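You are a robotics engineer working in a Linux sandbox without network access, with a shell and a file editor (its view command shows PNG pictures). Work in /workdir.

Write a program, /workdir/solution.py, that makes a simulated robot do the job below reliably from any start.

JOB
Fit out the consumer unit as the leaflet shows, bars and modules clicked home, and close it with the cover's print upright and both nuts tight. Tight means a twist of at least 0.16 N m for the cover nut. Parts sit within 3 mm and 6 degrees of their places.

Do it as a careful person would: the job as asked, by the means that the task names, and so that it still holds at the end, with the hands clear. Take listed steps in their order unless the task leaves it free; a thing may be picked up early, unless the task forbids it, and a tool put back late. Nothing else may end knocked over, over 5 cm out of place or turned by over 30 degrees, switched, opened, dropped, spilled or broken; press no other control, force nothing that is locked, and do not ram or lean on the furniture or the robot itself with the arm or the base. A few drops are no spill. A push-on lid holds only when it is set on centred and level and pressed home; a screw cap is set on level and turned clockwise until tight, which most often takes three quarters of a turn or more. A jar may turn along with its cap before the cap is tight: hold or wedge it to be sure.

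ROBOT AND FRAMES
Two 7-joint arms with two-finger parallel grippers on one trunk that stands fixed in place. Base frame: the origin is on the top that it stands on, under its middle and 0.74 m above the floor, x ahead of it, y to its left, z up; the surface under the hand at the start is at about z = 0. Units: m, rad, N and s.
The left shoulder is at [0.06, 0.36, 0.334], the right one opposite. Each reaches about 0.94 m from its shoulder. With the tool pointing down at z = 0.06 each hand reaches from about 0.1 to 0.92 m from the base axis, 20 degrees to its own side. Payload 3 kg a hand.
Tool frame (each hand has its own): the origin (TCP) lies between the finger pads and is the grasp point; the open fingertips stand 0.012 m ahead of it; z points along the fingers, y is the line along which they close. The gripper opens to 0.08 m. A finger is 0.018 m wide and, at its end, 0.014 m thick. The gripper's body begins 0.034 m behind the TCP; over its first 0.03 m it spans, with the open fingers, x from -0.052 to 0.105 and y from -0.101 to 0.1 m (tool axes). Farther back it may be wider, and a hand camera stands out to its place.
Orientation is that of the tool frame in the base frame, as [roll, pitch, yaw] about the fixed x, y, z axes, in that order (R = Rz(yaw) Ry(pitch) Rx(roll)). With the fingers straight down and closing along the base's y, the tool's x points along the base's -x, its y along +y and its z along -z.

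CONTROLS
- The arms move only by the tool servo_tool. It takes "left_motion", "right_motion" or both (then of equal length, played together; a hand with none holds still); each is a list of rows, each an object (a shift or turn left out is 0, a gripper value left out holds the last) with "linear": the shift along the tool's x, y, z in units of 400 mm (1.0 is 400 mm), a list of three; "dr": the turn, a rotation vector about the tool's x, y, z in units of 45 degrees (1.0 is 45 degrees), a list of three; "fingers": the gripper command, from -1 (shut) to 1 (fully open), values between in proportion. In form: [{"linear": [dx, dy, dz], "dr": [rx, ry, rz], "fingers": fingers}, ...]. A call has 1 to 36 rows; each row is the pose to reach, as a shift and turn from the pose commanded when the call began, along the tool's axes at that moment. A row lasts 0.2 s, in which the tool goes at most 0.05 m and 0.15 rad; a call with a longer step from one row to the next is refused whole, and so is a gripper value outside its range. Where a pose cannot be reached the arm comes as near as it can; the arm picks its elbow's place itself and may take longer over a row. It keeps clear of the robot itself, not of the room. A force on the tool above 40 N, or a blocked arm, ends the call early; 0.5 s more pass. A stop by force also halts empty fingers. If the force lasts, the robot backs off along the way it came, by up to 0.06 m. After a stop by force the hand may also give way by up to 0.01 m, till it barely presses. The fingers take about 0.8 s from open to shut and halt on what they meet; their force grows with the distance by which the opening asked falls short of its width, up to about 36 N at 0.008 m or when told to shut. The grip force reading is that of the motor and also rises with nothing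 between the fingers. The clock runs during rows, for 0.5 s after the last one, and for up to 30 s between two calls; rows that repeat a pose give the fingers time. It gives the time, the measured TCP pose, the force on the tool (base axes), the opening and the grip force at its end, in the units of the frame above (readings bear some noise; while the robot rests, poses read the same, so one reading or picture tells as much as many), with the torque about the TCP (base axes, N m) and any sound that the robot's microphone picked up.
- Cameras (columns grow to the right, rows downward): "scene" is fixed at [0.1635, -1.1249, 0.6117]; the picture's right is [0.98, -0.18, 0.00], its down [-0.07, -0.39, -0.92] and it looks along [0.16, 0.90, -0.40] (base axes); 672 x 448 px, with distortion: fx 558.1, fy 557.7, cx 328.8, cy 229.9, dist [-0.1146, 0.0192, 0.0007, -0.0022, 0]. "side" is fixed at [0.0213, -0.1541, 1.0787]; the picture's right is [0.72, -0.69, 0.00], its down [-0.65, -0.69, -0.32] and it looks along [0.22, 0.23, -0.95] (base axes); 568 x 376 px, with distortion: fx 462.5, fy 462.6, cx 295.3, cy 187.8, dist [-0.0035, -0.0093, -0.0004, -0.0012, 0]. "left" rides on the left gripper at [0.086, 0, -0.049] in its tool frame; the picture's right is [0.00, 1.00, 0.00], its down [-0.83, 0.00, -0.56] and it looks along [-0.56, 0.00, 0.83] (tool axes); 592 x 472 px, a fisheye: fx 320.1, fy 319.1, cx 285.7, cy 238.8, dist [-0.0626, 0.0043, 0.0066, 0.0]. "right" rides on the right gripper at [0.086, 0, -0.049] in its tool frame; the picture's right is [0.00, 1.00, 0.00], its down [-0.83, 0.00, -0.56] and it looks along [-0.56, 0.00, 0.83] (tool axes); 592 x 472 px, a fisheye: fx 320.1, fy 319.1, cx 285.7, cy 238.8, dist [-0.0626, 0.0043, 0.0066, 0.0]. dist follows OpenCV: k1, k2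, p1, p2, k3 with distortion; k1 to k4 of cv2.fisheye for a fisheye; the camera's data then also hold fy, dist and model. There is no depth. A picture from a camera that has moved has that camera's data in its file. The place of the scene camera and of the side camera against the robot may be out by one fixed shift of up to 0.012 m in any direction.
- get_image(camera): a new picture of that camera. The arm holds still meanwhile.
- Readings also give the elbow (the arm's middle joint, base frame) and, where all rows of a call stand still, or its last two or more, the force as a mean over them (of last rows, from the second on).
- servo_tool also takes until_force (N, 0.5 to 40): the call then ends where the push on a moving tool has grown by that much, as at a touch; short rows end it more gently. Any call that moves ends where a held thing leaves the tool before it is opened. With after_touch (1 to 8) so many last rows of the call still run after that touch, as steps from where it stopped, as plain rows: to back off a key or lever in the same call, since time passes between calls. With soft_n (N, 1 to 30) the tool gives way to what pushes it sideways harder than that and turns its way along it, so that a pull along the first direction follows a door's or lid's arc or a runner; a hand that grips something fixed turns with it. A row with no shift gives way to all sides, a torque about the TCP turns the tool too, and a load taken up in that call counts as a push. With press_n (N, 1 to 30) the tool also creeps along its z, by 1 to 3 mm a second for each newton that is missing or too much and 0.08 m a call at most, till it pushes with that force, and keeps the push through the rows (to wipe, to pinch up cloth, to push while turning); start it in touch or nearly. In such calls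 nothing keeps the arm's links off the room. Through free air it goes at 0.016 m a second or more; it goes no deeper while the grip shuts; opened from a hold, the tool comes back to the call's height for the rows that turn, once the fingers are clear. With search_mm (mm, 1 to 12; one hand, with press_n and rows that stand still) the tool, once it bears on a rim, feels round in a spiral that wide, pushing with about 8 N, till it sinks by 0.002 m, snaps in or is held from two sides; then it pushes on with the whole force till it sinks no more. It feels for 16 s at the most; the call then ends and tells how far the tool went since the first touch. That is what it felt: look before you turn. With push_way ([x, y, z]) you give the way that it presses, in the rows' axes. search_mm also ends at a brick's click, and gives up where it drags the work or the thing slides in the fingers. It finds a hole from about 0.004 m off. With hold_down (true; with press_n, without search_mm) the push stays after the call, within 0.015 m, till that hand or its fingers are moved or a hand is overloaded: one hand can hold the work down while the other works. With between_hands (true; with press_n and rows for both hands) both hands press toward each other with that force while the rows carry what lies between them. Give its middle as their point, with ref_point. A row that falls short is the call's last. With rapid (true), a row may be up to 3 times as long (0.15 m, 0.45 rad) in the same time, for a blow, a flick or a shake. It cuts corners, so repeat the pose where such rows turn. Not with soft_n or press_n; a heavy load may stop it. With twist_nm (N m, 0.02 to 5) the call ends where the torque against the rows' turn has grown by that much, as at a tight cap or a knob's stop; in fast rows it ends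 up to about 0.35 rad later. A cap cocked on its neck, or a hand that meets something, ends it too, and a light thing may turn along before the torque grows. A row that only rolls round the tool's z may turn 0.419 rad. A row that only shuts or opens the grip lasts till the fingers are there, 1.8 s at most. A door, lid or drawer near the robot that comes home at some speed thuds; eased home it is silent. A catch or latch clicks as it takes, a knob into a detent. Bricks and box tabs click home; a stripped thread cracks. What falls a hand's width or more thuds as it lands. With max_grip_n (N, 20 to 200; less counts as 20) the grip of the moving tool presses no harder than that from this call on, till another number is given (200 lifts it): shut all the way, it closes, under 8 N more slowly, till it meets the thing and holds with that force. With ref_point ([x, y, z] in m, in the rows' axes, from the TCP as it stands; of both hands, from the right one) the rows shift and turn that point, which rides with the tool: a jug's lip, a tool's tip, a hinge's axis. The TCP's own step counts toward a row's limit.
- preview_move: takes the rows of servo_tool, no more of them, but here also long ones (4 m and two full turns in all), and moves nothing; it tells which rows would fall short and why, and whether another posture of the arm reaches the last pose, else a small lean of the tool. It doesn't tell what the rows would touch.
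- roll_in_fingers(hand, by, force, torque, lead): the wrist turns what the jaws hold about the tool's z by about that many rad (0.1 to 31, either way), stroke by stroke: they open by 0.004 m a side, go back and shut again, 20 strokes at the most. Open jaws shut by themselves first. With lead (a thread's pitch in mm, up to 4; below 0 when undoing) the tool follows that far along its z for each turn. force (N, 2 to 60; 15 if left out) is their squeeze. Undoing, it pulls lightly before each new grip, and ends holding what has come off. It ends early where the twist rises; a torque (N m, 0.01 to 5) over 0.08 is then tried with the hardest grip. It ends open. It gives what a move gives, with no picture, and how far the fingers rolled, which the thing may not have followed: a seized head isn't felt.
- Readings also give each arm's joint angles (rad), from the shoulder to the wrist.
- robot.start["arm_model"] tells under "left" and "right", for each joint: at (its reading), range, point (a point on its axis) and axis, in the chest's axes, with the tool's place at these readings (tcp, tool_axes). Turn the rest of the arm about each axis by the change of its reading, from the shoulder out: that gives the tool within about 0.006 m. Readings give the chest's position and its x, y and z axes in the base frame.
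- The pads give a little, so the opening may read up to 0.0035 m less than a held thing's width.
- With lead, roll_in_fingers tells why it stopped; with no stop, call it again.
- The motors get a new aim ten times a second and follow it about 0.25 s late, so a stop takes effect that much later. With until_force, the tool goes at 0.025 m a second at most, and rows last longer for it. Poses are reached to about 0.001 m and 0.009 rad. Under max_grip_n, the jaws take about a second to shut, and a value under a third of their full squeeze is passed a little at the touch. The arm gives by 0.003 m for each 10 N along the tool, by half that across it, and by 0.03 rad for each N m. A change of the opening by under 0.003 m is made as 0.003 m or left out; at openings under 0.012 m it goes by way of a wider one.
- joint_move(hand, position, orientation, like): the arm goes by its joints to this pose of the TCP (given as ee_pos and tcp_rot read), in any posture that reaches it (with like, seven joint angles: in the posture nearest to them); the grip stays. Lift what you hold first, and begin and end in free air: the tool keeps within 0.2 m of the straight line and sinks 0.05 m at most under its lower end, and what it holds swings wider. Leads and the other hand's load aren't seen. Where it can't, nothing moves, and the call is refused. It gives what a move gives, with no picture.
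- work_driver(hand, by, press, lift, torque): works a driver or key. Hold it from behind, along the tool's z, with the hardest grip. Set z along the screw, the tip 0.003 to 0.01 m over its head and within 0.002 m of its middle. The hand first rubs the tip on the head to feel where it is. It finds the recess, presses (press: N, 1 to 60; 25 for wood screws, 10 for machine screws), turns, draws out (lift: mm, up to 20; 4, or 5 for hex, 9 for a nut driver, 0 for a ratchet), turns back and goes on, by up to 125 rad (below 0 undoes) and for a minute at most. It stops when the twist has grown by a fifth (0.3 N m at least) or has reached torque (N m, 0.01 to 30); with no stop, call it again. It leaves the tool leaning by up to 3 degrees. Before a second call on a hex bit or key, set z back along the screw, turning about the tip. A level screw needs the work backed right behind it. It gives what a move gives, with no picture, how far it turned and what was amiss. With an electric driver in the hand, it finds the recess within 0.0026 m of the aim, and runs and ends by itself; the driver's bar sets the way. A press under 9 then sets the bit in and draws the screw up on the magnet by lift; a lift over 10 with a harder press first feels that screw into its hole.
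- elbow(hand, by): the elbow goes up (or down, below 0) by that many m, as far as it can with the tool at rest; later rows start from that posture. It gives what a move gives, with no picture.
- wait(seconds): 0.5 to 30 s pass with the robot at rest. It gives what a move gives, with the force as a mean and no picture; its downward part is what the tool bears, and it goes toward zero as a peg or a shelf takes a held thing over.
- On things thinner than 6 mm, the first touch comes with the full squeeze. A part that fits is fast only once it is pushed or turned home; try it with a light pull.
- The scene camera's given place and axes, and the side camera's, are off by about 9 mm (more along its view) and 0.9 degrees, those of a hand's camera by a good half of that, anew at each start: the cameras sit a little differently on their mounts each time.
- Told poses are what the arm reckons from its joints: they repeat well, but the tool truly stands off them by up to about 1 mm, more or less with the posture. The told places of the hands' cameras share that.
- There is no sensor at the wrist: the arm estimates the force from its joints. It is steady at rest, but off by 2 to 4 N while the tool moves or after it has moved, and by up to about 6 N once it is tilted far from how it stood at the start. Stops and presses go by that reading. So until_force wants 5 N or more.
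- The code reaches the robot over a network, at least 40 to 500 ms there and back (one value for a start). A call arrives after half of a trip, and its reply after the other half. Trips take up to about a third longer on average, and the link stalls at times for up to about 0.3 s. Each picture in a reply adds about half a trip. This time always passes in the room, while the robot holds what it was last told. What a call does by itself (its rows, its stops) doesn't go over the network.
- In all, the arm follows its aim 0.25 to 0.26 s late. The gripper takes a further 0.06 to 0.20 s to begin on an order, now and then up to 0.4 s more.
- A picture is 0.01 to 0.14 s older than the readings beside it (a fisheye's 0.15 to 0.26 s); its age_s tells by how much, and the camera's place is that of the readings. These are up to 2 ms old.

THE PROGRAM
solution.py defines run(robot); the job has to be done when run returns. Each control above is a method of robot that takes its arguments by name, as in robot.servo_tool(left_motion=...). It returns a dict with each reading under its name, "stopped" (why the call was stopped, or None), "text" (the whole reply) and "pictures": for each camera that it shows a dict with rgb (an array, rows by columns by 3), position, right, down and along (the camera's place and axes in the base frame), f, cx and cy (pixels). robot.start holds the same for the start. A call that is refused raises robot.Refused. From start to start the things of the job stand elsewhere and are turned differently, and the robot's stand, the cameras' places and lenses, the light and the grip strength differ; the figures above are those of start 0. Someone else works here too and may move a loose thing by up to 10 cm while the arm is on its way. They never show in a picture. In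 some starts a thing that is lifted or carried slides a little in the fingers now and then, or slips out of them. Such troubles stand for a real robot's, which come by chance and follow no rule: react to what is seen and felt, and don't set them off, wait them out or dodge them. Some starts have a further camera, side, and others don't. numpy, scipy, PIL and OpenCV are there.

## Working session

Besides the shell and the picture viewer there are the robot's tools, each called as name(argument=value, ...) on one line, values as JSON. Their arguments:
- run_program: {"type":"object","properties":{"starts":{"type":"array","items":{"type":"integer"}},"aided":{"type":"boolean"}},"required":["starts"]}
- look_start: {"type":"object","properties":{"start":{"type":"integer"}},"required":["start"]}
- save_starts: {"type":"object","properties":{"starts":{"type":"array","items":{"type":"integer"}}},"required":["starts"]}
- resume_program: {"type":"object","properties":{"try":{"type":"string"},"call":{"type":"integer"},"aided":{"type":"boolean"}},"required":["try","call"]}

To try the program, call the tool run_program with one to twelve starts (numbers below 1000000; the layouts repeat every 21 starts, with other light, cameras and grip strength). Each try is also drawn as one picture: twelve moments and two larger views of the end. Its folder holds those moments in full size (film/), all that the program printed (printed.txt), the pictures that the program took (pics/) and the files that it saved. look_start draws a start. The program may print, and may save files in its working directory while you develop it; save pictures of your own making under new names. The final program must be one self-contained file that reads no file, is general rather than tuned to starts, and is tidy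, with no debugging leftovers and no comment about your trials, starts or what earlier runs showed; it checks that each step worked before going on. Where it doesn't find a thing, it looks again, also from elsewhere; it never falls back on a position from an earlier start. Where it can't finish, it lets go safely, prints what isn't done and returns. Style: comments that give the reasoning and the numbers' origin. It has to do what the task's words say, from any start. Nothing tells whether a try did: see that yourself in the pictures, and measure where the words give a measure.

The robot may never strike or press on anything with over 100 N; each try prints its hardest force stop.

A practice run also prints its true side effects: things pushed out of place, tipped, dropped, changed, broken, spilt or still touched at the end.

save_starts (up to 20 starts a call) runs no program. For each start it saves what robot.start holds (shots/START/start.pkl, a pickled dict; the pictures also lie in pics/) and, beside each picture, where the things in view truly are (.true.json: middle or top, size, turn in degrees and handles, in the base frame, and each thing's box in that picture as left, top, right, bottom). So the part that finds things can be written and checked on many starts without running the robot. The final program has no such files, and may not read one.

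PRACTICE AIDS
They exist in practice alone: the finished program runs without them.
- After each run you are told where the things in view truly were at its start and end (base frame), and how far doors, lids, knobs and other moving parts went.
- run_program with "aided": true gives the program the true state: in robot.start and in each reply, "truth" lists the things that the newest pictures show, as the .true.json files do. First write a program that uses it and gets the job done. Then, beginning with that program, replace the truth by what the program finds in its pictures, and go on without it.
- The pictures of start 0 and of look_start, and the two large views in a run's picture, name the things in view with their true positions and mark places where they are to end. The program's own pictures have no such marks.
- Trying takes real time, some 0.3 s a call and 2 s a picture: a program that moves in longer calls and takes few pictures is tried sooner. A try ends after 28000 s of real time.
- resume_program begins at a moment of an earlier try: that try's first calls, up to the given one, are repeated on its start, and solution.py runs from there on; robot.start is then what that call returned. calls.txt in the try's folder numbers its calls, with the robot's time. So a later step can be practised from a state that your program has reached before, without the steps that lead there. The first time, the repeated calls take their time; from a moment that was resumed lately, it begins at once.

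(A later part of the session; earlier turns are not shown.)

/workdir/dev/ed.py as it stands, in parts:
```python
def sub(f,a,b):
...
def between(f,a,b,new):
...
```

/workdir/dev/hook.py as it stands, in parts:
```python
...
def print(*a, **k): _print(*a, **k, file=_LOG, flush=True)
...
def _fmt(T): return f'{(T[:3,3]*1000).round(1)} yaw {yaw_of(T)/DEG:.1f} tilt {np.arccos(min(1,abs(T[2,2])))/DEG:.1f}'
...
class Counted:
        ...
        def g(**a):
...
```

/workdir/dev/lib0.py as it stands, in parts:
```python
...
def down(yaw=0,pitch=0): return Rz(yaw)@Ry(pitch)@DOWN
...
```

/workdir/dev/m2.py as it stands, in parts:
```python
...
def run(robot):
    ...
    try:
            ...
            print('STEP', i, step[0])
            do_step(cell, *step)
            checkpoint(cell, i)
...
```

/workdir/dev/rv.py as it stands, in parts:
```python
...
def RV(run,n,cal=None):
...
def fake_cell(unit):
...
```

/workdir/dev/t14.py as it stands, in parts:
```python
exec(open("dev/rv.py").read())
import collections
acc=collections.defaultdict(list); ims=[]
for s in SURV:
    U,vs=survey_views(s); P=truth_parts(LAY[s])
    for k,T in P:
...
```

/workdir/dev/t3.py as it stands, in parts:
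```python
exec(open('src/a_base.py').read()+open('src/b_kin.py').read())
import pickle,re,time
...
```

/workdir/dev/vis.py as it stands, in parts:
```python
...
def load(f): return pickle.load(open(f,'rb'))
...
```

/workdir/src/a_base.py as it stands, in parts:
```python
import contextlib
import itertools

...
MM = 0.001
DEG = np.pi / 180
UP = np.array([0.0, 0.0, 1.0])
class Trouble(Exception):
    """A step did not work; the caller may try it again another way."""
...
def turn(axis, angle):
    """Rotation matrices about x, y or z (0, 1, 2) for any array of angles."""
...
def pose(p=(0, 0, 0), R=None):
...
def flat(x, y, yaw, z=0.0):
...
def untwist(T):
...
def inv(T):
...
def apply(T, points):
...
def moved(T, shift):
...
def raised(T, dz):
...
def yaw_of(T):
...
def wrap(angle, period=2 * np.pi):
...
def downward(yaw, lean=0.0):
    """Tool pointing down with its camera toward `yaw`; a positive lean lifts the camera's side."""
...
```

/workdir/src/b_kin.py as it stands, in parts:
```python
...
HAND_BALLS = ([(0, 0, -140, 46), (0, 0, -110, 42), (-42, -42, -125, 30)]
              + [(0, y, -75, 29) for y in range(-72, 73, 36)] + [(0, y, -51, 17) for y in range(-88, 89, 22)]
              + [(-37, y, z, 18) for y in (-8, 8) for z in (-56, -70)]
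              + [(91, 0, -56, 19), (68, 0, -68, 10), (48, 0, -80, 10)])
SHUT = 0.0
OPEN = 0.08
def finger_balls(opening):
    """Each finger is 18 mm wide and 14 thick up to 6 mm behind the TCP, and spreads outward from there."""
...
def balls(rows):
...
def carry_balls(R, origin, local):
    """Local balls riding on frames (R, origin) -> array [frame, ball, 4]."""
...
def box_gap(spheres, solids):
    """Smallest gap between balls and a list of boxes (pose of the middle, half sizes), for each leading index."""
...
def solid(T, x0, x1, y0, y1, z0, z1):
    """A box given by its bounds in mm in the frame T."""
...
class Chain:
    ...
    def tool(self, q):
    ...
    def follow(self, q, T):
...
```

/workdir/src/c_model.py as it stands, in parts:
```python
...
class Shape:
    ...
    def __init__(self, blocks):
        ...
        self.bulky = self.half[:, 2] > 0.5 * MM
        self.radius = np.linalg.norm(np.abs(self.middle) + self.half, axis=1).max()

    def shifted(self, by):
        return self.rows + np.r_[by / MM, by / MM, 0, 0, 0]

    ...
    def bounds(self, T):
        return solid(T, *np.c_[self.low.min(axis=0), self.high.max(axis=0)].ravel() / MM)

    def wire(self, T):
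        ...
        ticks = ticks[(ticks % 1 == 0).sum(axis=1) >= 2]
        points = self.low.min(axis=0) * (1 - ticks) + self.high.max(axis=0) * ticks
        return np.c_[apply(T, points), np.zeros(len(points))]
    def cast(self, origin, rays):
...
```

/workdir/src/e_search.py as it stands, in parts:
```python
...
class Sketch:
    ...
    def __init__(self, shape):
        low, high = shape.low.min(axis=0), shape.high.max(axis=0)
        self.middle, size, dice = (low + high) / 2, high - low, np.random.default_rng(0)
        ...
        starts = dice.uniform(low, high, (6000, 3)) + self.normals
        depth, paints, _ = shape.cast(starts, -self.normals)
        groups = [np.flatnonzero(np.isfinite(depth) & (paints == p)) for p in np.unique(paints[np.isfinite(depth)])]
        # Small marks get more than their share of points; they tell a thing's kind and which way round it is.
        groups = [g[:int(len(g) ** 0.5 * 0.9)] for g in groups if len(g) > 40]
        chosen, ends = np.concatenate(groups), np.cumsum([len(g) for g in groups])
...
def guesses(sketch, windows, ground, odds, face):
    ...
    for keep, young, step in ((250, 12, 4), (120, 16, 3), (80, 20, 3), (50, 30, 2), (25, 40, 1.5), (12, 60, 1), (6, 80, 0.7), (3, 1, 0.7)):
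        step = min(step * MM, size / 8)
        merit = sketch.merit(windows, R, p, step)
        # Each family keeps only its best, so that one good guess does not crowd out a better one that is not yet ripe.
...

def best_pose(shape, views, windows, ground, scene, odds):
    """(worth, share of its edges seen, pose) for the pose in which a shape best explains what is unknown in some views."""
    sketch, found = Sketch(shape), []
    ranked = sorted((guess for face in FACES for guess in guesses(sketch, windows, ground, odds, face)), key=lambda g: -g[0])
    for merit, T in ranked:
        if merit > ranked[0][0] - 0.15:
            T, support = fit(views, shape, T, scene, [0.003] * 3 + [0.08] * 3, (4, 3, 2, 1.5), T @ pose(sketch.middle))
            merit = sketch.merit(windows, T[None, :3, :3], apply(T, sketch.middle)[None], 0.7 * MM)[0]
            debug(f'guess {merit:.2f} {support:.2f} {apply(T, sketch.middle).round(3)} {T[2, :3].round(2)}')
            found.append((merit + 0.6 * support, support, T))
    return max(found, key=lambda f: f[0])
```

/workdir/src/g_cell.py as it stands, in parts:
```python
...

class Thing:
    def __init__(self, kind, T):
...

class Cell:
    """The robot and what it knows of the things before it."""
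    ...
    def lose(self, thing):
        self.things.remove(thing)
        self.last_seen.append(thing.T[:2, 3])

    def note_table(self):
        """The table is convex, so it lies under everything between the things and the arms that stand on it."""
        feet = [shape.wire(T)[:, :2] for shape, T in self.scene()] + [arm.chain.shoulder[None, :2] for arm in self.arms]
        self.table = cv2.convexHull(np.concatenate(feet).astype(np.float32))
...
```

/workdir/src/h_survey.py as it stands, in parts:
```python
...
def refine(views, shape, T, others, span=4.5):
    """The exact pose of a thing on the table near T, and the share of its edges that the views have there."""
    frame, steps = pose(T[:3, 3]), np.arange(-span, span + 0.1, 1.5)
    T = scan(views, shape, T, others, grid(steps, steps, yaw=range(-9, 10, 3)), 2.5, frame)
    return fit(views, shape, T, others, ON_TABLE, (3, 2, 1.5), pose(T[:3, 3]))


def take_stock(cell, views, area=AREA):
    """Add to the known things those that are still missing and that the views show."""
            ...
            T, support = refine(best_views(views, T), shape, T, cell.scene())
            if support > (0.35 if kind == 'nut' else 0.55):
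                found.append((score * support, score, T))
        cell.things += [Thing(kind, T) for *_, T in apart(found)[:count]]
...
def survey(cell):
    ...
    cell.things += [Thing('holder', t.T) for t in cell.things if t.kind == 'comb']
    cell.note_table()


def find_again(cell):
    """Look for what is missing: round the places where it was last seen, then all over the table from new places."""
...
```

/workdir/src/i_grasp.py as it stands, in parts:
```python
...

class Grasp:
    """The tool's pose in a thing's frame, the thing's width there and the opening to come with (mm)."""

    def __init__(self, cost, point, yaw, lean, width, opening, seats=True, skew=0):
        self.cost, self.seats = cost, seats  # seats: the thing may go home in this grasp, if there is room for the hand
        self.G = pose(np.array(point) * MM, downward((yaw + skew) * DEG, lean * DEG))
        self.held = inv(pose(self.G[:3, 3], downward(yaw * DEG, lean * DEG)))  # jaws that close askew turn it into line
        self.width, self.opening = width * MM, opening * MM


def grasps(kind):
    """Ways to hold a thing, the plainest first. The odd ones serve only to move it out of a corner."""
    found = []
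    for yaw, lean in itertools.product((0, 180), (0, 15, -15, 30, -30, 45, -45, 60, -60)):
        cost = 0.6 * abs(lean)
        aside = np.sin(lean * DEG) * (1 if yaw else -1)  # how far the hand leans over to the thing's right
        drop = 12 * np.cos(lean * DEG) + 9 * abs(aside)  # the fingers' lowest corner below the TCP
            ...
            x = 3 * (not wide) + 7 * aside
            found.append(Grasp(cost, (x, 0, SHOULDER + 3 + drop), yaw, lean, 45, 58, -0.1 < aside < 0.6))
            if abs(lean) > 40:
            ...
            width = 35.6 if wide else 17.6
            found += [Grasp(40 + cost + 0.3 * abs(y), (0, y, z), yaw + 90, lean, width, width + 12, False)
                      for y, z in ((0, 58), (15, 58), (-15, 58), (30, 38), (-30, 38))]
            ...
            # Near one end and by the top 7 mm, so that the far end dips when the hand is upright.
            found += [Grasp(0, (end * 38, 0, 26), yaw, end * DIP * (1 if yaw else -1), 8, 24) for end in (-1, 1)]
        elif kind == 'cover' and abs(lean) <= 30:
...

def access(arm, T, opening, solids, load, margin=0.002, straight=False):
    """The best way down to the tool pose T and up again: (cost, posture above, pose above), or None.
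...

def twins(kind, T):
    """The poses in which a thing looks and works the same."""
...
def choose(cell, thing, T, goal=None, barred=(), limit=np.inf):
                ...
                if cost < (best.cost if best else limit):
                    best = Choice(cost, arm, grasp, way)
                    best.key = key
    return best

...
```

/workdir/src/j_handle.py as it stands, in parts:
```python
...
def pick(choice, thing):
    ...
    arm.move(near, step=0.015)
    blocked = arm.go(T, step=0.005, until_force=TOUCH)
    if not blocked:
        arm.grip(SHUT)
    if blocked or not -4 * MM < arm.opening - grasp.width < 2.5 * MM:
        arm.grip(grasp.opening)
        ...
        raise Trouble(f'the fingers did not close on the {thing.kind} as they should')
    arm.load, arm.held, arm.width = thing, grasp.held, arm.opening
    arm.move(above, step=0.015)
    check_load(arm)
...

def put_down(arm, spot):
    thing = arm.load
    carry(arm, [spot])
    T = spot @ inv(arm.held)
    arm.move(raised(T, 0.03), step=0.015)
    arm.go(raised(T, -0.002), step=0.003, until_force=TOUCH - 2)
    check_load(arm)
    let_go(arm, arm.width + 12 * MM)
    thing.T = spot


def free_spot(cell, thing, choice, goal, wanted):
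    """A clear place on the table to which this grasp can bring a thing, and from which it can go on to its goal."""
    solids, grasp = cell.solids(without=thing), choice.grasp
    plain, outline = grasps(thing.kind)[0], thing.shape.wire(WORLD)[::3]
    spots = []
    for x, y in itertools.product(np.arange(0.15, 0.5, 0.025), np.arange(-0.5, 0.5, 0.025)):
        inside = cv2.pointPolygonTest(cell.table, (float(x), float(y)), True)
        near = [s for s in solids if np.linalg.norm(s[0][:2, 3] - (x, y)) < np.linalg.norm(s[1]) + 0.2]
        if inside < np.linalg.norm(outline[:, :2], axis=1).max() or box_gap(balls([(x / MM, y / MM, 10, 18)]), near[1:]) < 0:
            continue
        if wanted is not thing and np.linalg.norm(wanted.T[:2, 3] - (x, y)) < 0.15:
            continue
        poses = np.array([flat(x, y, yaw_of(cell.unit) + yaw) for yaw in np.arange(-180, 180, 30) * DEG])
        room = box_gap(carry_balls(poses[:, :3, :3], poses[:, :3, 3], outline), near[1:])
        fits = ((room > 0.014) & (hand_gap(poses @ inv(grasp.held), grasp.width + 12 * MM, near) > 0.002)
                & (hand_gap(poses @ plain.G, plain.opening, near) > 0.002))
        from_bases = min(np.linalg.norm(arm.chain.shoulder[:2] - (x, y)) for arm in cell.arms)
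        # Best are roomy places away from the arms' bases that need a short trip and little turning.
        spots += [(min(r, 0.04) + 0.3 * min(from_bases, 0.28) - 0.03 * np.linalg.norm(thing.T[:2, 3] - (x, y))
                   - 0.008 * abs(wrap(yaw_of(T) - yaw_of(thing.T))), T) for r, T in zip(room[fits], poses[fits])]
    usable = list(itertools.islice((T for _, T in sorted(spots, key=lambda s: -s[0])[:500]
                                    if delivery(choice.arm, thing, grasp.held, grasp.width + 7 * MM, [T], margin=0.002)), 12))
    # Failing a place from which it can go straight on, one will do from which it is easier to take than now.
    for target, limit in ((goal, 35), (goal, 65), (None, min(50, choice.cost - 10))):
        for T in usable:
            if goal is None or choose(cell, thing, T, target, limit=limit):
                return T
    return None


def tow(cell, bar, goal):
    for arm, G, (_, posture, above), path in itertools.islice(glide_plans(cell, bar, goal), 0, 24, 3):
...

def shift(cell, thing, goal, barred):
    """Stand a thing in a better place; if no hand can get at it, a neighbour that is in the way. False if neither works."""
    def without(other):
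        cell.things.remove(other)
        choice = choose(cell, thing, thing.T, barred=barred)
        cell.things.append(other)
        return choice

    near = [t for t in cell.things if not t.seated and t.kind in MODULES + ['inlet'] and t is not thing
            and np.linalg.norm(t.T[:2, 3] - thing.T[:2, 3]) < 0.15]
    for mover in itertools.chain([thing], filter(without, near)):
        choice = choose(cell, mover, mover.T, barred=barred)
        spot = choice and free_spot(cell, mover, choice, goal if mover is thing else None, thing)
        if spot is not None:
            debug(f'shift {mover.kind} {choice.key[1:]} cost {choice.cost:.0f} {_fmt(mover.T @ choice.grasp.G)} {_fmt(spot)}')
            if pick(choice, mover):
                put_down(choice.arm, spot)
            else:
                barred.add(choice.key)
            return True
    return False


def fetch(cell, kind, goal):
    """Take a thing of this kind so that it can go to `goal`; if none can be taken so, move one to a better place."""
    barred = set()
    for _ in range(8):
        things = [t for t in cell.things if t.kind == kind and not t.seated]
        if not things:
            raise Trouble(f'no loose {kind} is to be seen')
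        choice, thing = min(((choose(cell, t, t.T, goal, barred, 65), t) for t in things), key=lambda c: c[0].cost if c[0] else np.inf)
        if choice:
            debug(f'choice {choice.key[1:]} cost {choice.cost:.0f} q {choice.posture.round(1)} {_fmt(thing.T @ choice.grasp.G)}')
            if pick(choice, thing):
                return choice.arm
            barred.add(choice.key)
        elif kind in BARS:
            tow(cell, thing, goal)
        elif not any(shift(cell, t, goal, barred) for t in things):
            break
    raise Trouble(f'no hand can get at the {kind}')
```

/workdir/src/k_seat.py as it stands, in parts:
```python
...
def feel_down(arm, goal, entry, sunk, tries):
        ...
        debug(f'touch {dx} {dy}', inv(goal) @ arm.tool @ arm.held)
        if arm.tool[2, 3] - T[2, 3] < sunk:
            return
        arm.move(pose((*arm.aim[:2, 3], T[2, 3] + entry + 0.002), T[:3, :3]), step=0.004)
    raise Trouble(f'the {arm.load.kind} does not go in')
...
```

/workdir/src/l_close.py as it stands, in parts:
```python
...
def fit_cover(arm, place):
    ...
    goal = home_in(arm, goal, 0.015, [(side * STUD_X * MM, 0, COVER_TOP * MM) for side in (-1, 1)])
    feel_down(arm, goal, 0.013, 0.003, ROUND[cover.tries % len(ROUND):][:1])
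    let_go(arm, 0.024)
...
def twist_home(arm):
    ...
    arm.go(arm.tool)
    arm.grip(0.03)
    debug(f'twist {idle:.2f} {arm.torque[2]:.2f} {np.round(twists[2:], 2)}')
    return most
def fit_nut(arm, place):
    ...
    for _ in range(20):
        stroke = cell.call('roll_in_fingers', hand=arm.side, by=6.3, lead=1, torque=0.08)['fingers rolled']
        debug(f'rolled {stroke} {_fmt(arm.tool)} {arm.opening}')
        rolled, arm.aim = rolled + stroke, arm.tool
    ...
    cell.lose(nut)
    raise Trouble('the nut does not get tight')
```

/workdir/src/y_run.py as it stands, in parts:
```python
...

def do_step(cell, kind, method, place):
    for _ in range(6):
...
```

```bash
cd /workdir; cat > /tmp/e.py <<'E'
exec(open('dev/ed.py').read())
# ---- model
sub('src/c_model.py','''        self.radius = np.linalg.norm(np.abs(self.middle) + self.half, axis=1).max()
''','''        self.radius = np.linalg.norm(np.abs(self.middle) + self.half, axis=1).max()
        self.least, self.most = self.low.min(axis=0), self.high.max(axis=0)
        self.centre, self.size = (self.least + self.most) / 2, self.most - self.least
''')
sub('src/c_model.py','''        return solid(T, *np.c_[self.low.min(axis=0), self.high.max(axis=0)].ravel() / MM)
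''','''        return T @ pose(self.centre), self.size / 2

    def resting(self, R):
        """The pose in which the shape, turned by R, lies on the table with its middle over the origin."""
        return pose(UP * (np.abs(R[2]) @ self.size / 2), R) @ pose(-self.centre)
''')
sub('src/c_model.py',"points = self.low.min(axis=0) * (1 - ticks) + self.high.max(axis=0) * ticks","points = self.least + self.size * ticks")
# ---- search
between('src/e_search.py','        low, high = shape.low.min','        depth, paints, _','''        self.middle, size, dice = shape.centre, shape.size, np.random.default_rng(0)
        areas = np.tile(size.prod() / size, 2)
        normals = np.r_[np.eye(3), -np.eye(3)][dice.choice(6, 6000, p=areas / areas.sum())]
        self.normals = np.r_[normals, np.tile(UP, (50 * len(shape.low), 1))]
        starts = self.normals + np.r_[dice.uniform(shape.least, shape.most, (6000, 3)),
                                      dice.uniform(shape.low.repeat(50, axis=0), shape.high.repeat(50, axis=0))]
''')
sub('src/e_search.py','if len(g) > 40]','if len(g) > 30]')
sub('src/e_search.py',"step = min(step * MM, size / 8)","step *= MM * np.clip(size / 0.055, 0.45, 2.5)")
sub('src/e_search.py',"merit = sketch.merit(windows, R, p, step)","merit = sketch.merit(windows, R, p, max(step, 0.6 * MM))")
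between('src/e_search.py','def best_pose(',None,'''def best_pose(shape, views, windows, ground, scene, odds):
    """(worth, share of its edges seen, pose) for the pose in which a shape best explains what is unknown in some views."""
    sketch, found = Sketch(shape), []

    def merit(T):
        return sketch.merit(windows, T[None, :3, :3], apply(T, shape.centre)[None], 0.7 * MM)[0]

    ranked = sorted((guess for face in FACES for guess in guesses(sketch, windows, ground, odds, face)), key=lambda g: -g[0])
    for _, T in (guess for guess in ranked if guess[0] > ranked[0][0] - 0.25):
        T = max(T, T @ flat(0, 0, np.pi), key=merit)
        T, support = fit(views, shape, T, scene, [0.003] * 3 + [0.08] * 3, (4, 3, 2, 1.5), T @ pose(shape.centre))
        found.append((merit(T) + support, support, T))
    return max(found, key=lambda f: f[0])
''')
# ---- things
between('src/g_cell.py','class Thing:','class Cell:','''# How many times a thing that lies on each of the FACES must be turned over before it can be fitted. The jaws cannot
# span a bar or the comb lengthwise, so from their side these go by way of standing on end; the comb is taken from there.
TURNINGS = {**dict.fromkeys(MODULES + ['inlet', 'nut'], (0, 1, 1, 1, 1, 2)), **dict.fromkeys(BARS, (0, 1, 1, 2, 2, 2)),
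            'comb': (0, 0, 0, 1, 1, 1), 'cover': (0, 9, 9, 9, 9, 9)}


def face_of(shape, T):
    """Which of the FACES a shape at T lies on, flat on the table or in the comb's holder; None if it leans or lies higher."""
    face = (FACES[:, 2] @ T[2, :3]).argmax()
    level = FACES[face, 2] @ T[2, :3] > np.cos(5 * DEG)
    return face if level and apply(T, shape.centre)[2] - np.abs(FACES[face, 2]) @ shape.size / 2 < 6.5 * MM else None


class Thing:
    def __init__(self, kind, T):
        self.kind, self.shape, self.T = kind, SHAPES[kind], T
        self.seated, self.tries = kind == 'holder', 0

    @property
    def fallen(self):
        """The cover can be taken by its handles wherever it lies."""
        face = face_of(self.shape, self.T)
        return not self.seated and self.kind != 'cover' and (face is None or TURNINGS[self.kind][face] > 0)


''')
sub('src/g_cell.py','''        self.last_seen.append(thing.T[:2, 3])
''','''        self.last_seen.append(thing.T[:2, 3])

    def loose(self, kind=None):
        return [t for t in self.things if not t.seated and kind in (None, t.kind)]
''')
# ---- survey
sub('src/h_survey.py','''            if support > (0.35 if kind == 'nut' else 0.55):
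                found''','''            if support > (0.5 if kind == 'nut' else 0.55) and all(np.linalg.norm((T - t.T)[:3, 3]) > 0.013 for t in cell.loose()):
                found''')
between('src/h_survey.py','def find_again(',None,'''# ---------------------------------------------------------------- looking for what has gone

def check_things(cell, views):
    """Forget those loose things that the views should show and do not."""
    for thing in cell.loose():
        near, others = best_views(views, thing.T), cell.scene(without=thing)
        edges = [e for e in (Edges(view, thing.shape, thing.T, others) for view in near) if len(e.points) > 15]
        if len(edges) > 1 and max(e.support(thing.T[None])[0] for e in edges) < 0.7:
            T, support = refine(near, thing.shape, thing.T, others)
            debug(f'check {thing.kind} {support:.2f}', inv(thing.T) @ T)
            if support > 0.6:
                thing.T = T
            elif np.linalg.norm(near[0].eye[:2] - thing.T[:2, 3]) < 0.25:
                cell.things.remove(thing)


def paints_of(kinds):
    """The paints that cover most of some things."""
    return {p for shape in map(SHAPES.get, kinds) for p in shape.paint[shape.bulky & (shape.half.max(axis=1) > 0.2 * shape.size.max())]}


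def suspects(cell, views, area):
    """Where to look closer, as (middle, half width): at patches in the colour of what is missing, and, because grey
    on grey hardly shows from afar, at the unit."""
    windows = [Window(view, cell.backdrop(), view.eye * [1, 1, 0], 0.32, 2 * MM) for view in views]
    ground = Ground(cell.scene(), *area)
    covered = cv2.GaussianBlur(ground.covered(windows, paints_of(missing(cell))), (0, 0), 1.5)
    places = ground.points.reshape(-1, 3)
    beyond = np.array([-cv2.pointPolygonTest(cell.table, (x, y), True) for x, y in places[:, :2].tolist()])
    # Past the things' own places may lie the table's edge, and the floor is grey too.
    covered = covered.ravel() * np.clip(1.2 - 5 * beyond, 0.2, 1) * (np.abs(apply(inv(cell.unit), places)[:, :2]) > (0.14, 0.085)).any(axis=1)
    found = [(0.2, apply(cell.unit, (0, 0, 0.04)), 0.18)] * bool((ground.height > 0.012).any())
    while len(found) < 4 and covered.max() > 0.08:
        peak = places[covered.argmax()]
        near = np.linalg.norm(places - peak, axis=1) < 0.08
        found.append((covered.max(), np.average(places[near], axis=0, weights=np.maximum(covered[near], 0) ** 2), 0.1))
        covered[near] = 0
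    debug('suspects ' + ' '.join(f'{f[0]:.2f} {f[1].round(2)}' for f in found))
    return [f[1:] for f in sorted(found, key=lambda f: -f[0])]


def look_round(cell, middle, distance):
    """Slanted views of a place from all sides that the nearer arm can get to."""
    arm, views = cell.left if middle[1] > 0 else cell.right, []
    arm.take_over()
    for yaw in np.array([0, 70, 140, -140, -70]) * DEG:
        with contextlib.suppress(NoWay):
            views.append(look_from(arm, (viewpoint(middle, distance + far, yaw + swing * DEG, lean * DEG)
                                         for far in (0, 0.05) for lean in (0, 12) for swing in (0, 20, -20))))
    return views


def settled(views, thing, others):
    """A thing that lies nearly flat on the table lies exactly so."""
    shape, T = thing.shape, thing.T
    if thing.kind == 'nut':  # round, so its x may as well be level
        T = T @ flat(0, 0, -np.arctan2(T[2, 0], T[2, 1]))
    face = face_of(shape, T)
    if face is None:
        return T
    T = flat(*apply(T, shape.centre)[:2], yaw_of(T @ pose(R=FACES[face].T))) @ shape.resting(FACES[face])
    return fit(views, shape, T, others, ON_TABLE, (3, 2, 1.5), pose(apply(T, shape.centre)))[0]


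def examine(cell, views, middle, half):
    """Add the one missing thing that best explains close views of a place, in any pose. False if none does."""
    half += 0.12 * ('cover' in missing(cell))
    windows = [Window(view, cell.backdrop(), middle, half, max(MM, half / 150)) for view in views]
    ground, found = Ground(cell.scene(), middle[:2] - half, middle[:2] + half), []
    for kind in dict.fromkeys(missing(cell)):
        odds = np.maximum(ground.covered(windows, paints_of([kind])), 0) ** 2 + 0.01 * (ground.height > 0.012) + 1e-6
        worth, support, T = best_pose(SHAPES[kind], views, windows, ground, cell.scene(), odds)
        debug(f'examine {kind} {worth:.2f} {support:.2f} {apply(T, SHAPES[kind].centre).round(3)} {T[2, :3].round(2)}')
        if support > 0.6 and worth > 1:
            found.append((worth, Thing(kind, T)))
    if found:
        thing = max(found, key=lambda f: f[0])[1]
        thing.T = settled(views, thing, cell.scene())
        cell.things.append(thing)
    return bool(found)


def search(cell, views, area):
    check_things(cell, views)
    take_stock(cell, views, area)
    for middle, half in suspects(cell, views, area) if missing(cell) else ():
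        close = look_round(cell, middle, 0.14 + 0.8 * half + 0.1 * ('cover' in missing(cell)))
        check_things(cell, close)
        while len(close) > 1 and missing(cell) and examine(cell, close, middle, half):
            check_things(cell, close)
        if not missing(cell):
            return


def find_again(cell):
    """Look for what is missing: round the places where it was last seen, then all over the table from new places."""
    # On their sides the modules look alike, so only those that stand keep their names.
    for thing in [t for t in cell.things if t.fallen]:
        cell.lose(thing)
    while cell.last_seen and missing(cell):
        x, y = np.clip(cell.last_seen.pop(0), *AREA)
        arm = cell.left if y > 0 else cell.right
        arm.take_over()
        views = looks_down(arm, [(max(x + dx, 0.25), y + dy) for dx, dy in ((0.05, 0), (-0.03, 0.07), (-0.03, -0.07))], 0.3)
        search(cell, views, np.clip([(x - 0.2, y - 0.2), (x + 0.2, y + 0.2)], *AREA))
    cell.last_seen.clear()
    for shift in (0.03, -0.02):
        views = []
        for arm in cell.arms if missing(cell) else ():
            arm.take_over()
            views += sweep(arm, shift)
        if views:
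            search(cell, views, AREA)
''')
sub('src/h_survey.py','''    cell.note_table()
''','''    cell.note_table()
''')
sub('src/h_survey.py','''    frame, steps = pose(T[:3, 3]), np.arange(-span, span + 0.1, 1.5)
''','''    frame, steps = pose(apply(T, shape.centre)), np.arange(-span, span + 0.1, 1.5)
''')
sub('src/h_survey.py',"ON_TABLE, (3, 2, 1.5), pose(T[:3, 3]))\n\n\ndef take","ON_TABLE, (3, 2, 1.5), pose(apply(T, shape.centre)))\n\n\ndef take")
E
python3 /tmp/e.py; python3 - <<'E'
import re
s=open('/workdir/src/i_grasp.py').read()
a=s.index('class Grasp:'); b=s.index('def grasps(')
s=s[:a]+'''class Grasp:
    """The tool's pose G in a thing's frame, the thing's width there and the opening to come with."""

    def __init__(self, cost, G, width, opening, seats=False, held=None):
        self.cost, self.G, self.width, self.opening = cost, G, width, opening
        self.seats = seats  # the thing may go home in this grasp, if there is room for the hand
        self.held = inv(G) if held is None else held


def from_above(cost, point, yaw, lean, width, opening, seats=True, skew=0):
    """A grasp given in mm and degrees. Jaws that close askew turn the thing into line."""
    G, aligned = (pose(np.array(point) * MM, downward(angle * DEG, lean * DEG)) for angle in (yaw + skew, yaw))
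    return Grasp(cost, G, width * MM, opening * MM, seats, inv(aligned))


'''+s[b:].replace('Grasp(cost','from_above(cost').replace('Grasp(40','from_above(40').replace('Grasp(0,','from_above(0,')
open('/workdir/src/i_grasp.py','w').write(s)
E
cat > src/i_turn.py <<'E'


# ---------------------------------------------------------------- standing up what has fallen

@functools.lru_cache
def pinches(kind):
    """Every way to close the jaws on two parallel faces of a thing: tool poses, widths, and the areas that the pads get."""
    shape, found = SHAPES[kind], []
    pad = np.array(list(itertools.product(range(-8, 9, 2), range(-7, 12, 2))))
    finger = np.array(list(itertools.product(np.arange(-10.5, 11, 3), np.arange(-22.5, 14, 3))))
    for axis in range(3):
        # The thing's near and far surfaces along the closing axis, on a 1 mm grid across it.
        frame = np.roll(np.eye(3), axis - 1, axis=0)
        half = np.abs(frame.T) @ shape.size / 2 / MM
        x, z = np.meshgrid(np.arange(-100, 101), np.arange(-100, 101), indexing='ij')
        starts = shape.centre + np.c_[x.ravel(), 0 * x.ravel(), z.ravel()] * MM @ frame.T
        faces = [1 - shape.cast(starts + s * frame[:, 1], np.tile(-s * frame[:, 1], (len(starts), 1)))[0].reshape(x.shape) for s in (1, -1)]
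        places = np.array(list(itertools.product(*(np.r_[-np.arange(3, h + 10, 3), np.arange(0, h + 10, 3)] for h in half[[0, 2]]))))
        for R in turn(1, np.arange(0, 360, 15) * DEG):
            under = [np.round(places[:, None] + part @ R[::2, ::2].T).astype(int) + 100 for part in (pad, finger)]
            pads, fingers = ([face[spots[..., 0], spots[..., 1]] for face in faces] for spots in under)
            outer = [np.maximum(p.max(axis=1), f.max(axis=1)) for p, f in zip(pads, fingers)]
            touch = [p > o[:, None] - 0.4 * MM for p, o in zip(pads, outer)]
            # Pads that bear on different spots would twist the thing out.
            area = np.minimum(np.minimum(*(t.sum(axis=1) for t in touch)), 3 * (touch[0] & touch[1]).sum(axis=1) + 6) * 4
            width = outer[0] + outer[1]
            for i in np.flatnonzero((area >= 12) & (width < 0.069) & (width > 0.006)):
                middle = shape.centre + frame @ (places[i, 0] * MM, (outer[0][i] - outer[1][i]) / 2, places[i, 1] * MM)
                found += [(pose(middle, frame @ R @ turn(2, flip)), width[i], area[i]) for flip in (0, np.pi)]
    return [np.array(column) for column in zip(*found)]


def over_table(tools, openings):
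    """How far the hand is above the table: the corners of its fingertips exactly, the rest less 3 mm to spare."""
    tips = tools[:, 2, 3] + 0.012 * tools[:, 2, 2] - 0.009 * np.abs(tools[:, 2, 0]) - (openings / 2 + 0.014) * np.abs(tools[:, 2, 1])
    body = carry_balls(tools[:, :3, :3], tools[:, :3, 3], balls(HAND_BALLS))
    return np.minimum(tips, (body[..., 2] - body[..., 3]).min(axis=1) - 0.003)


def resting_poses(kind):
    """(turnings still needed, pose) for the ways in which a thing may be set down. The comb does not stand on its teeth."""
    return sorted(((TURNINGS[kind][i], SHAPES[kind].resting(FACES[i])) for i in range(kind == 'comb', 5) if TURNINGS[kind][i] < 3),
                  key=lambda rest: rest[0])


def turnings(cell, thing, T, barred=(), most=2):
    """Yields, best first, (choice, turnings left, resting pose): how to take a thing that lies at T, and how it can be
    set down in that grasp. Leaning one way to take it and the other way to set it down turns it by a quarter."""
    G, width, area = pinches(thing.kind)
    tools, opening = T @ G, np.minimum(width + 0.014, OPEN)
    lean, roll = np.arccos(np.clip(-tools[:, 2, 2], -1, 1)) / DEG, np.arcsin(np.abs(tools[:, 2, 1]).clip(0, 1)) / DEG
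    usable = np.flatnonzero((lean < 62) & (roll < 40) & (over_table(tools, opening) > 0.0012))
    # A thing droops where its weight has a long lever on a small patch of the pads.
    lever = np.linalg.norm((tools[:, :3, 3] - apply(T, thing.shape.centre))[:, :2], axis=1) / MM
    cost = 0.25 * lean + 0.3 * roll + (100 + 4 * lever) / np.sqrt(np.minimum(area, 200))
    solids, own = cell.solids(without=thing), thing.shape.solids(T)
    near = [s for s in solids[1:] if box_gap(np.r_[T[:3, 3], 0.26][None], [s]) < 0] + own
    for part in np.array_split(usable, len(usable) // 200 + 1):
        for size in np.unique(opening[part].round(3)):
            same = part[opening[part].round(3) == size]
            gap = hand_gap(tools[same], size, near) / MM
            cost[same] += np.where(gap > 0.7, 4 * np.clip(5 - gap, 0, 5), np.inf)
    options = []
    for left, rest in resting_poses(thing.kind):
        there = rest @ G[usable]
        fits = (np.abs(there[:, 2, 1]) < 0.01) & (there[:, 2, 2] < 0.01) & (over_table(there, opening[usable]) > 0.002)
        totals = cost[usable] + 70 * left + 0.25 * np.arccos(np.clip(-there[:, 2, 2], -1, 1)) / DEG
        options += [(total, i, left, rest) for total, i in zip(totals[fits], usable[fits]) if np.isfinite(total) and left <= most]
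    tried = collections.Counter()
    for total, i, left, rest in sorted(options, key=lambda o: o[0]):
        for arm in sorted(cell.arms, key=lambda arm: np.linalg.norm(arm.chain.shoulder - T[:3, 3])):
            key = thing, arm.side, G[i, :3, :3].round(2).tobytes()
            tried[key, left] += 1
            if key not in barred and tried[key, left] in (1, 6):
                grasp = Grasp(cost[i], G[i], width[i], opening[i])
                way = access(arm, tools[i], opening[i], solids, thing.shape.wire(grasp.held), 0.0005, own=own)
                if way:
                    tried[key, left] = 6
                    yield Choice(total, arm, grasp, way, key), left, rest
E
cat > /tmp/e.py <<'E'
exec(open('dev/ed.py').read())
sub('src/a_base.py','import contextlib\n','import collections\nimport contextlib\nimport functools\n')
between('src/i_grasp.py','def access(','def twins(','''def access(arm, T, opening, solids, load, margin=0.002, straight=False, own=()):
    """The best way down to the tool pose T and up again: (cost, posture above, pose above), or None.

    `load` are points of what the hand brings or takes, in the tool frame, and `own` its boxes as it lies.
    A `straight` way is upright.
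    """
    def load_gap(P):
        return box_gap(carry_balls(P[None, :3, :3], P[None, :3, 3], load), solids)[0]

    obstacles, fingers, sunk = solids + list(own), balls(finger_balls(opening)), min(load_gap(T), 0)
    if hand_gap([T], opening, obstacles) < margin:
        return None
    outward = (T[:3, 3] - arm.chain.shoulder) * [1, 1, 0]
    ways = [UP] if straight else [UP, UP - 0.7 * T[:3, 2], UP - 4 * T[:3, 2], UP + 0.6 * outward / np.linalg.norm(outward)]
    options, tried = arm.ranked(T, fingers, low=True), []
    for cost, start in options:
        # From a much twisted posture the servo swings the elbow back, and the tool strays meanwhile.
        twisted = abs(start[2]) + abs(wrap(start[4], np.pi)) > 1.6
        if twisted or len(tried) > 3 or any(np.abs(start - q).max() < 0.3 for q in tried):
            continue
        tried.append(start)
        for way in ways:
            q = start
            for rise in np.arange(0.015, 0.25, 0.015):
                above = moved(T, way / way[2] * rise)
                q = arm.chain.follow(q, above)
                if arm.spare(q[None], fingers, low=True)[0] < 0 or hand_gap([above], opening, obstacles) < margin or load_gap(above) < sunk - 0.001:
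                    break
                if rise > 0.055 and arm.spare(q[None], np.r_[fingers, load])[0] > 0.002:
                    return cost + 5 * (way is not UP), q, above
    return None


class Choice:
    """An arm and a grasp for a thing, with the way to it, and a key by which to bar it if it fails."""

    def __init__(self, cost, arm, grasp, way, key):
        self.cost, self.arm, self.grasp, self.posture, self.above, self.key = cost, arm, grasp, way[1], way[2], key


''')
sub('src/i_grasp.py','''                    best = Choice(cost, arm, grasp, way)
                    best.key = key
''','''                    best = Choice(cost, arm, grasp, way, key)
''')
# ---- handling
sub('src/j_handle.py','''    blocked = arm.go(T, step=0.005, until_force=TOUCH)
    if not blocked:
        arm.grip(SHUT)
''','''    touched = arm.go(T, step=0.005, until_force=TOUCH)
    blocked = touched and np.linalg.norm((arm.tool - T)[:3, 3]) > 2.5 * MM
    if not blocked:
        arm.go(raised(arm.aim, 0.7 * MM * bool(touched)), opening=SHUT)
''')
sub('src/j_handle.py','''    arm.load, arm.held, arm.width = thing, grasp.held, arm.opening
''','''    # The jaws centre and align the thing; along the pads it stays where it was, however far off the hand has stopped.
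    arm.load, arm.held, arm.width = thing, moved(grasp.held, (inv(arm.tool) @ T)[:3, 3] * [1, 0, 1]), arm.opening
''')
between('src/j_handle.py','def put_down(','def tow(','''def put_down(arm, spot):
    thing = arm.load
    carry(arm, [spot])
    T = spot @ inv(arm.held)
    arm.move(raised(T, 0.03), step=0.015)
    arm.go(raised(T, -0.003), step=0.003, until_force=TOUCH - 2)
    check_load(arm)
    let_go(arm, arm.width + 12 * MM)
    thing.T, thing.tries = spot, 0


def free_spots(arm, thing, grasp, rest, away=None):
    """Up to twelve clear places, best first, where an arm can set a thing down in a resting pose; not near `away`."""
    cell = arm.cell
    solids, plain, outline = cell.solids(without=thing), grasps(thing.kind)[0], thing.shape.wire(rest)[::3]
    spots = []
    for x, y in itertools.product(np.arange(0.15, 0.5, 0.025), np.arange(-0.5, 0.5, 0.025)):
        inside = cv2.pointPolygonTest(cell.table, (float(x), float(y)), True)
        near = [s for s in solids if np.linalg.norm(s[0][:2, 3] - (x, y)) < np.linalg.norm(s[1]) + 0.2]
        if inside < min(np.linalg.norm(outline[:, :2], axis=1).max(), 0.08) or box_gap(balls([(x / MM, y / MM, 10, 18)]), near[1:]) < 0:
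            continue
        if away is not None and np.linalg.norm(away.T[:2, 3] - (x, y)) < 0.15:
            continue
        poses = np.array([flat(x, y, yaw_of(cell.unit) + yaw) for yaw in np.arange(-180, 180, 30) * DEG])
        room = box_gap(carry_balls(poses[:, :3, :3], poses[:, :3, 3], outline), near[1:])
        poses = poses @ rest
        fits = (room > 0.014) & (hand_gap(poses @ inv(grasp.held), grasp.width + 12 * MM, near[1:]) > 0.003)
        if rest[2, 2] > 0.9:
            fits &= hand_gap(poses @ plain.G, plain.opening, near) > 0.002
        from_bases = min(np.linalg.norm(arm.chain.shoulder[:2] - (x, y)) for arm in cell.arms)
        # Best are roomy places away from the arms' bases that need a short trip and little turning.
        spots += [(min(r, 0.05) + 0.3 * min(from_bases, 0.28) - 0.03 * np.linalg.norm(thing.T[:2, 3] - (x, y))
                   - 0.008 * np.linalg.norm(untwist(inv(thing.T) @ T)[3:]), T) for r, T in zip(room[fits], poses[fits])]
    usable = (T for _, T in sorted(spots, key=lambda s: -s[0])[:400] if delivery(arm, thing, grasp.held, grasp.width + 7 * MM, [T], margin=0.001))
    return list(itertools.islice(usable, 12))


def onward(cell, thing, spots, goal, limit=np.inf):
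    """Of some places for a thing, the one from which it best goes on to its goal, or at least can be taken at less cost than `limit`."""
    for target, most in ((goal, 35), (goal, 65), (None, min(50, limit))):
        for T in spots:
            if choose(cell, thing, T, target, limit=most):
                return T
    return None


def set_aside(arm, goal):
    """Put down whatever the hand holds, the right way up if it can."""
    cell, thing = arm.cell, arm.load
    grasp = Grasp(0, inv(arm.held), arm.width, arm.width)
    homes = [T for t in cell.things if t.kind == 'holder' and thing.kind == 'comb' for T in twins('comb', t.T)]
    home = delivery(arm, thing, arm.held, arm.width, homes)
    if home:
        return put_down(arm, home[3])
    for left, rest in resting_poses(thing.kind):
        spots = free_spots(arm, thing, grasp, rest)
        if spots:
            best = None if left else onward(cell, thing, spots, goal)
            return put_down(arm, spots[0] if best is None else best)
    raise Trouble(f'there is no room to put the {thing.kind} down')


def stand_up(cell, thing, goal, barred):
    """Bring a fallen thing one turning nearer to standing. False if no hand can."""
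    for choice, left, rest in itertools.islice(turnings(cell, thing, thing.T, barred), 10):
        spots = free_spots(choice.arm, thing, choice.grasp, rest)
        if left:
            spot = next((T for T in spots[::3] if next(turnings(cell, thing, T, most=left - 1), None)), None)
        else:
            spot = onward(cell, thing, spots, goal)
        if spot is not None:
            debug(f'turn {thing.kind} {choice.arm.side} cost {choice.cost:.0f} left {left} w {choice.grasp.width:.3f} {_fmt(thing.T @ choice.grasp.G)} -> {_fmt(spot @ choice.grasp.G)}')
            if pick(choice, thing):
                put_down(choice.arm, spot)
                cell.lose(thing)  # only a new look tells that it stands, and which way round
            else:
                barred.add(choice.key)
            return True
    return False


''')
between('src/j_handle.py','def shift(',None,'''def shift(cell, thing, goal, barred):
    """Stand a thing in a better place; if no hand can get at it, a neighbour that is in the way. False if neither works."""
    def in_the_way(other):
        cell.things.remove(other)
        way = next(turnings(cell, thing, thing.T, barred), None) if thing.fallen else choose(cell, thing, thing.T, barred=barred)
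        cell.things.append(other)
        return way

    near = [t for t in cell.loose() if t is not thing and not t.fallen and t.kind != 'comb'
            and np.linalg.norm(t.T[:2, 3] - thing.T[:2, 3]) < 0.13 + t.shape.radius / 2]
    for mover in itertools.chain([] if thing.fallen else [thing], filter(in_the_way, near)):
        choice = choose(cell, mover, mover.T, barred=barred)
        if choice and mover is thing:
            spot = onward(cell, thing, free_spots(choice.arm, thing, choice.grasp, resting_poses(thing.kind)[0][1]), goal, choice.cost - 10)
        else:
            spot = choice and next(iter(free_spots(choice.arm, mover, choice.grasp, resting_poses(mover.kind)[0][1], thing)), None)
        if spot is not None:
            debug(f'shift {mover.kind} {choice.key[1:]} cost {choice.cost:.0f} {_fmt(mover.T @ choice.grasp.G)} {_fmt(spot)}')
            if pick(choice, mover):
                put_down(choice.arm, spot)
            else:
                barred.add(choice.key)
            return True
    return False


def fetch(cell, kind, goals):
    """Take a thing of this kind so that it can go to its goal. First all that has fallen is stood up, from the top
    down; and if no thing can be taken so, one is moved to a better place."""
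    barred, goal = set(), goals[kind]
    for _ in range(14):
        if cell.last_seen or not cell.loose(kind):
            find_again(cell)
        fallen = sorted((t for t in cell.things if t.fallen), key=lambda t: -apply(t.T, t.shape.centre)[2])
        if any(stand_up(cell, t, goals[t.kind], barred) for t in fallen):
            continue
        things = cell.loose(kind)
        if not things:
            raise Trouble(f'no loose {kind} is to be seen')
        choices = [(None if t.fallen else choose(cell, t, t.T, goal, barred, 65), t) for t in things]
        choice, thing = min(choices, key=lambda c: c[0].cost if c[0] else np.inf)
        if choice:
            debug(f'choice {choice.key[1:]} cost {choice.cost:.0f} q {choice.posture.round(1)} {_fmt(thing.T @ choice.grasp.G)}')
            if pick(choice, thing):
                return choice.arm
            barred.add(choice.key)
        elif kind in BARS and face_of(thing.shape, thing.T) == 0:
            tow(cell, thing, goal)
        elif not any(shift(cell, t, goal, barred) for t in things):
            break
    raise Trouble(f'no hand can get at the {kind}')
''')
between('src/y_run.py','def do_step(',None,'''def do_step(cell, index):
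    """One step, with new attempts as long as there is hope. What has twice failed to go in is put down and taken afresh."""
    kind, method, place = STEPS[index]
    goals = {kind: cell.unit @ place for kind, _, place in STEPS + STEPS[:index:-1] + [STEPS[index]]}
    for _ in range(10):
        try:
            arm = next((arm for arm in cell.arms if arm.load is not None), None)
            if arm and (arm.load.kind != kind or arm.load.tries % (3 if kind == 'comb' else 2) == 0):
                set_aside(arm, goals[arm.load.kind])
                arm = None
            arm = arm or fetch(cell, kind, goals)
            try:
                return method(arm, place)
            finally:
                if arm.load is not None:
                    arm.load.tries += 1
        except Trouble as trouble:
            print(f'{kind}: {trouble}')
            recover(cell)
    raise Trouble(f'the {kind} could not be fitted')
''')
sub('src/l_close.py',"ROUND[cover.tries % len(ROUND):][:1]","ROUND[:1]")
sub('src/l_close.py','''        stroke = cell.call('roll_in_fingers', hand=arm.side, by=6.3, lead=1, torque=0.08)['fingers rolled']
''','''        stroke = cell.call('roll_in_fingers', hand=arm.side, by=6.3, lead=1, torque=0.08).get('fingers rolled', 0)
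        if arm.opening < 0.015:
            break
''')
sub('src/l_close.py',"raise Trouble('the nut does not get tight')","arm.grip(0.03)\n    raise Trouble('the nut does not get tight')")
sub('src/k_seat.py','''        if arm.tool[2, 3] - T[2, 3] < sunk:
            return
''','''        if arm.tool[2, 3] - T[2, 3] < sunk and (touched or not stops):
            return
''') if 0 else None
sub('dev/m2.py','do_step(cell, *step)','do_step(cell, i)')
E
python3 /tmp/e.py; cat > dev/t46.py <<'E'
exec(open('/workdir/dev/rv.py').read())
def debug(t,T=None): print('  ',t)
for k in ('green','red','neutral','comb','nut','inlet'):
    t0=time.time(); G,w,a=pinches(k); print(k,len(G),np.unique(w.round(3)),a.max(),f'{time.time()-t0:.1f}s')
def case(run,ns,mid,half):
    vs=[RV(run,n) for n in ns]; d=vs[0].d; c=fake_cell(d['unit']); c.things=[Thing(k,T) for k,T,s in d['things']]
    for t,(k,T,s) in zip(c.things,d['things']): t.seated=s
    c.note_table(); c.left.q=c.right.q=PARKED
    area=np.clip([mid[:2]-0.2,mid[:2]+0.2],*AREA); t0=time.time()
    check_things(c,vs); take_stock(c,vs,area); print(missing(c)); S=suspects(c,vs,area); print(f'{time.time()-t0:.1f}s')
    while missing(c) and examine(c,vs,*S[0]): pass
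    print(f'{time.time()-t0:.1f}s')
    for t in [t for t in c.things if t.fallen]:
        for ch,left,rest in itertools.islice(turnings(c,t,t.T),2):
            t1=time.time(); sp=free_spots(ch.arm,t,ch.grasp,rest)
            print(t.kind,ch.arm.side,round(ch.cost),left,ch.grasp.width.round(3),(ch.grasp.G[:3,3]*1000).round(),(t.T@ch.grasp.G)[:3,2].round(2),len(sp),f'{time.time()-t1:.1f}s')
    print(f'{time.time()-t0:.1f}s')
case('runs/020_start0',(45,46,47),np.array([0.34,0.07,0.03]),0.16)
case('runs/022_start2',(73,74,75),np.array([0.35,-0.35,0.02]),0.1)
case(R(31),(93,94,95),np.array([0.36,-0.08,0.08]),0.1)
E
python3 dev/t46.py
```

```text
green 47994 [0.007 0.012 0.018 0.044 0.045 0.061 0.066 0.067] 360 1.1s
red 52512 [0.007 0.03  0.036 0.044 0.045 0.061 0.066 0.067] 360 1.3s
neutral 30928 [0.008 0.014 0.022] 284 0.5s
comb 29274 [0.008 0.011 0.021] 240 0.7s
nut 10108 [0.01  0.011 0.012 0.018 0.02 ] 100 0.4s
inlet 23186 [0.014 0.023 0.03 ] 360 0.4s
['red']
   suspects 0.20 [0.36 0.1  0.04] 0.16 [0.53 0.26 0.01]
3.0s
   examine red 1.35 0.96 [0.317 0.107 0.04 ] [-0.99  0.16 -0.02]
13.4s
red left 63 0 0.045 [-24.   0.  57.] [ 0.2   0.85 -0.48] 12 1.8s
red right 63 0 0.045 [-24.   0.  57.] [ 0.2   0.85 -0.48] 12 1.6s
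18.2s
   check blank 0.15
['green', 'blank']
   suspects 0.20 [0.36 0.   0.04] 0.60 [ 0.41 -0.44  0.01] 0.50 [ 0.42 -0.39  0.01]
4.5s
   examine green 1.54 0.85 [ 0.411 -0.411  0.023] [-0.93 -0.03  0.37]
   examine blank 1.68 0.77 [ 0.411 -0.408  0.021] [0.92 0.   0.39]
   examine green 1.33 0.92 [ 0.404 -0.455  0.012] [1.   0.02 0.01]
18.3s
blank right 31 0 0.045 [ 6.  0. 63.] [-0.02  0.37 -0.93] 12 2.1s
blank right 31 0 0.045 [ 6.  0. 63.] [-0.02  0.37 -0.93] 12 2.3s
green right 61 0 0.045 [ 9.  0. 73.] [-0.01  0.26 -0.97] 0 5.4s
green right 68 0 0.045 [ 9.  0. 73.] [-0.04  0.71 -0.71] 12 2.1s
31.9s
   check nut 0.64
['nut']
   suspects 0.20 [0.36 0.05 0.04]
2.6s
   examine nut 1.41 0.92 [ 0.317 -0.083  0.093] [-0.56 -0.83 -0.01]
11.5s
nut right 42 0 0.02 [ 0.  9. 18.] [ 0.86  0.1  -0.49] 12 1.8s
nut left 49 0 0.02 [ 0.  9. 21.] [ 0.86  0.1  -0.49] 12 1.8s
16.4s
```

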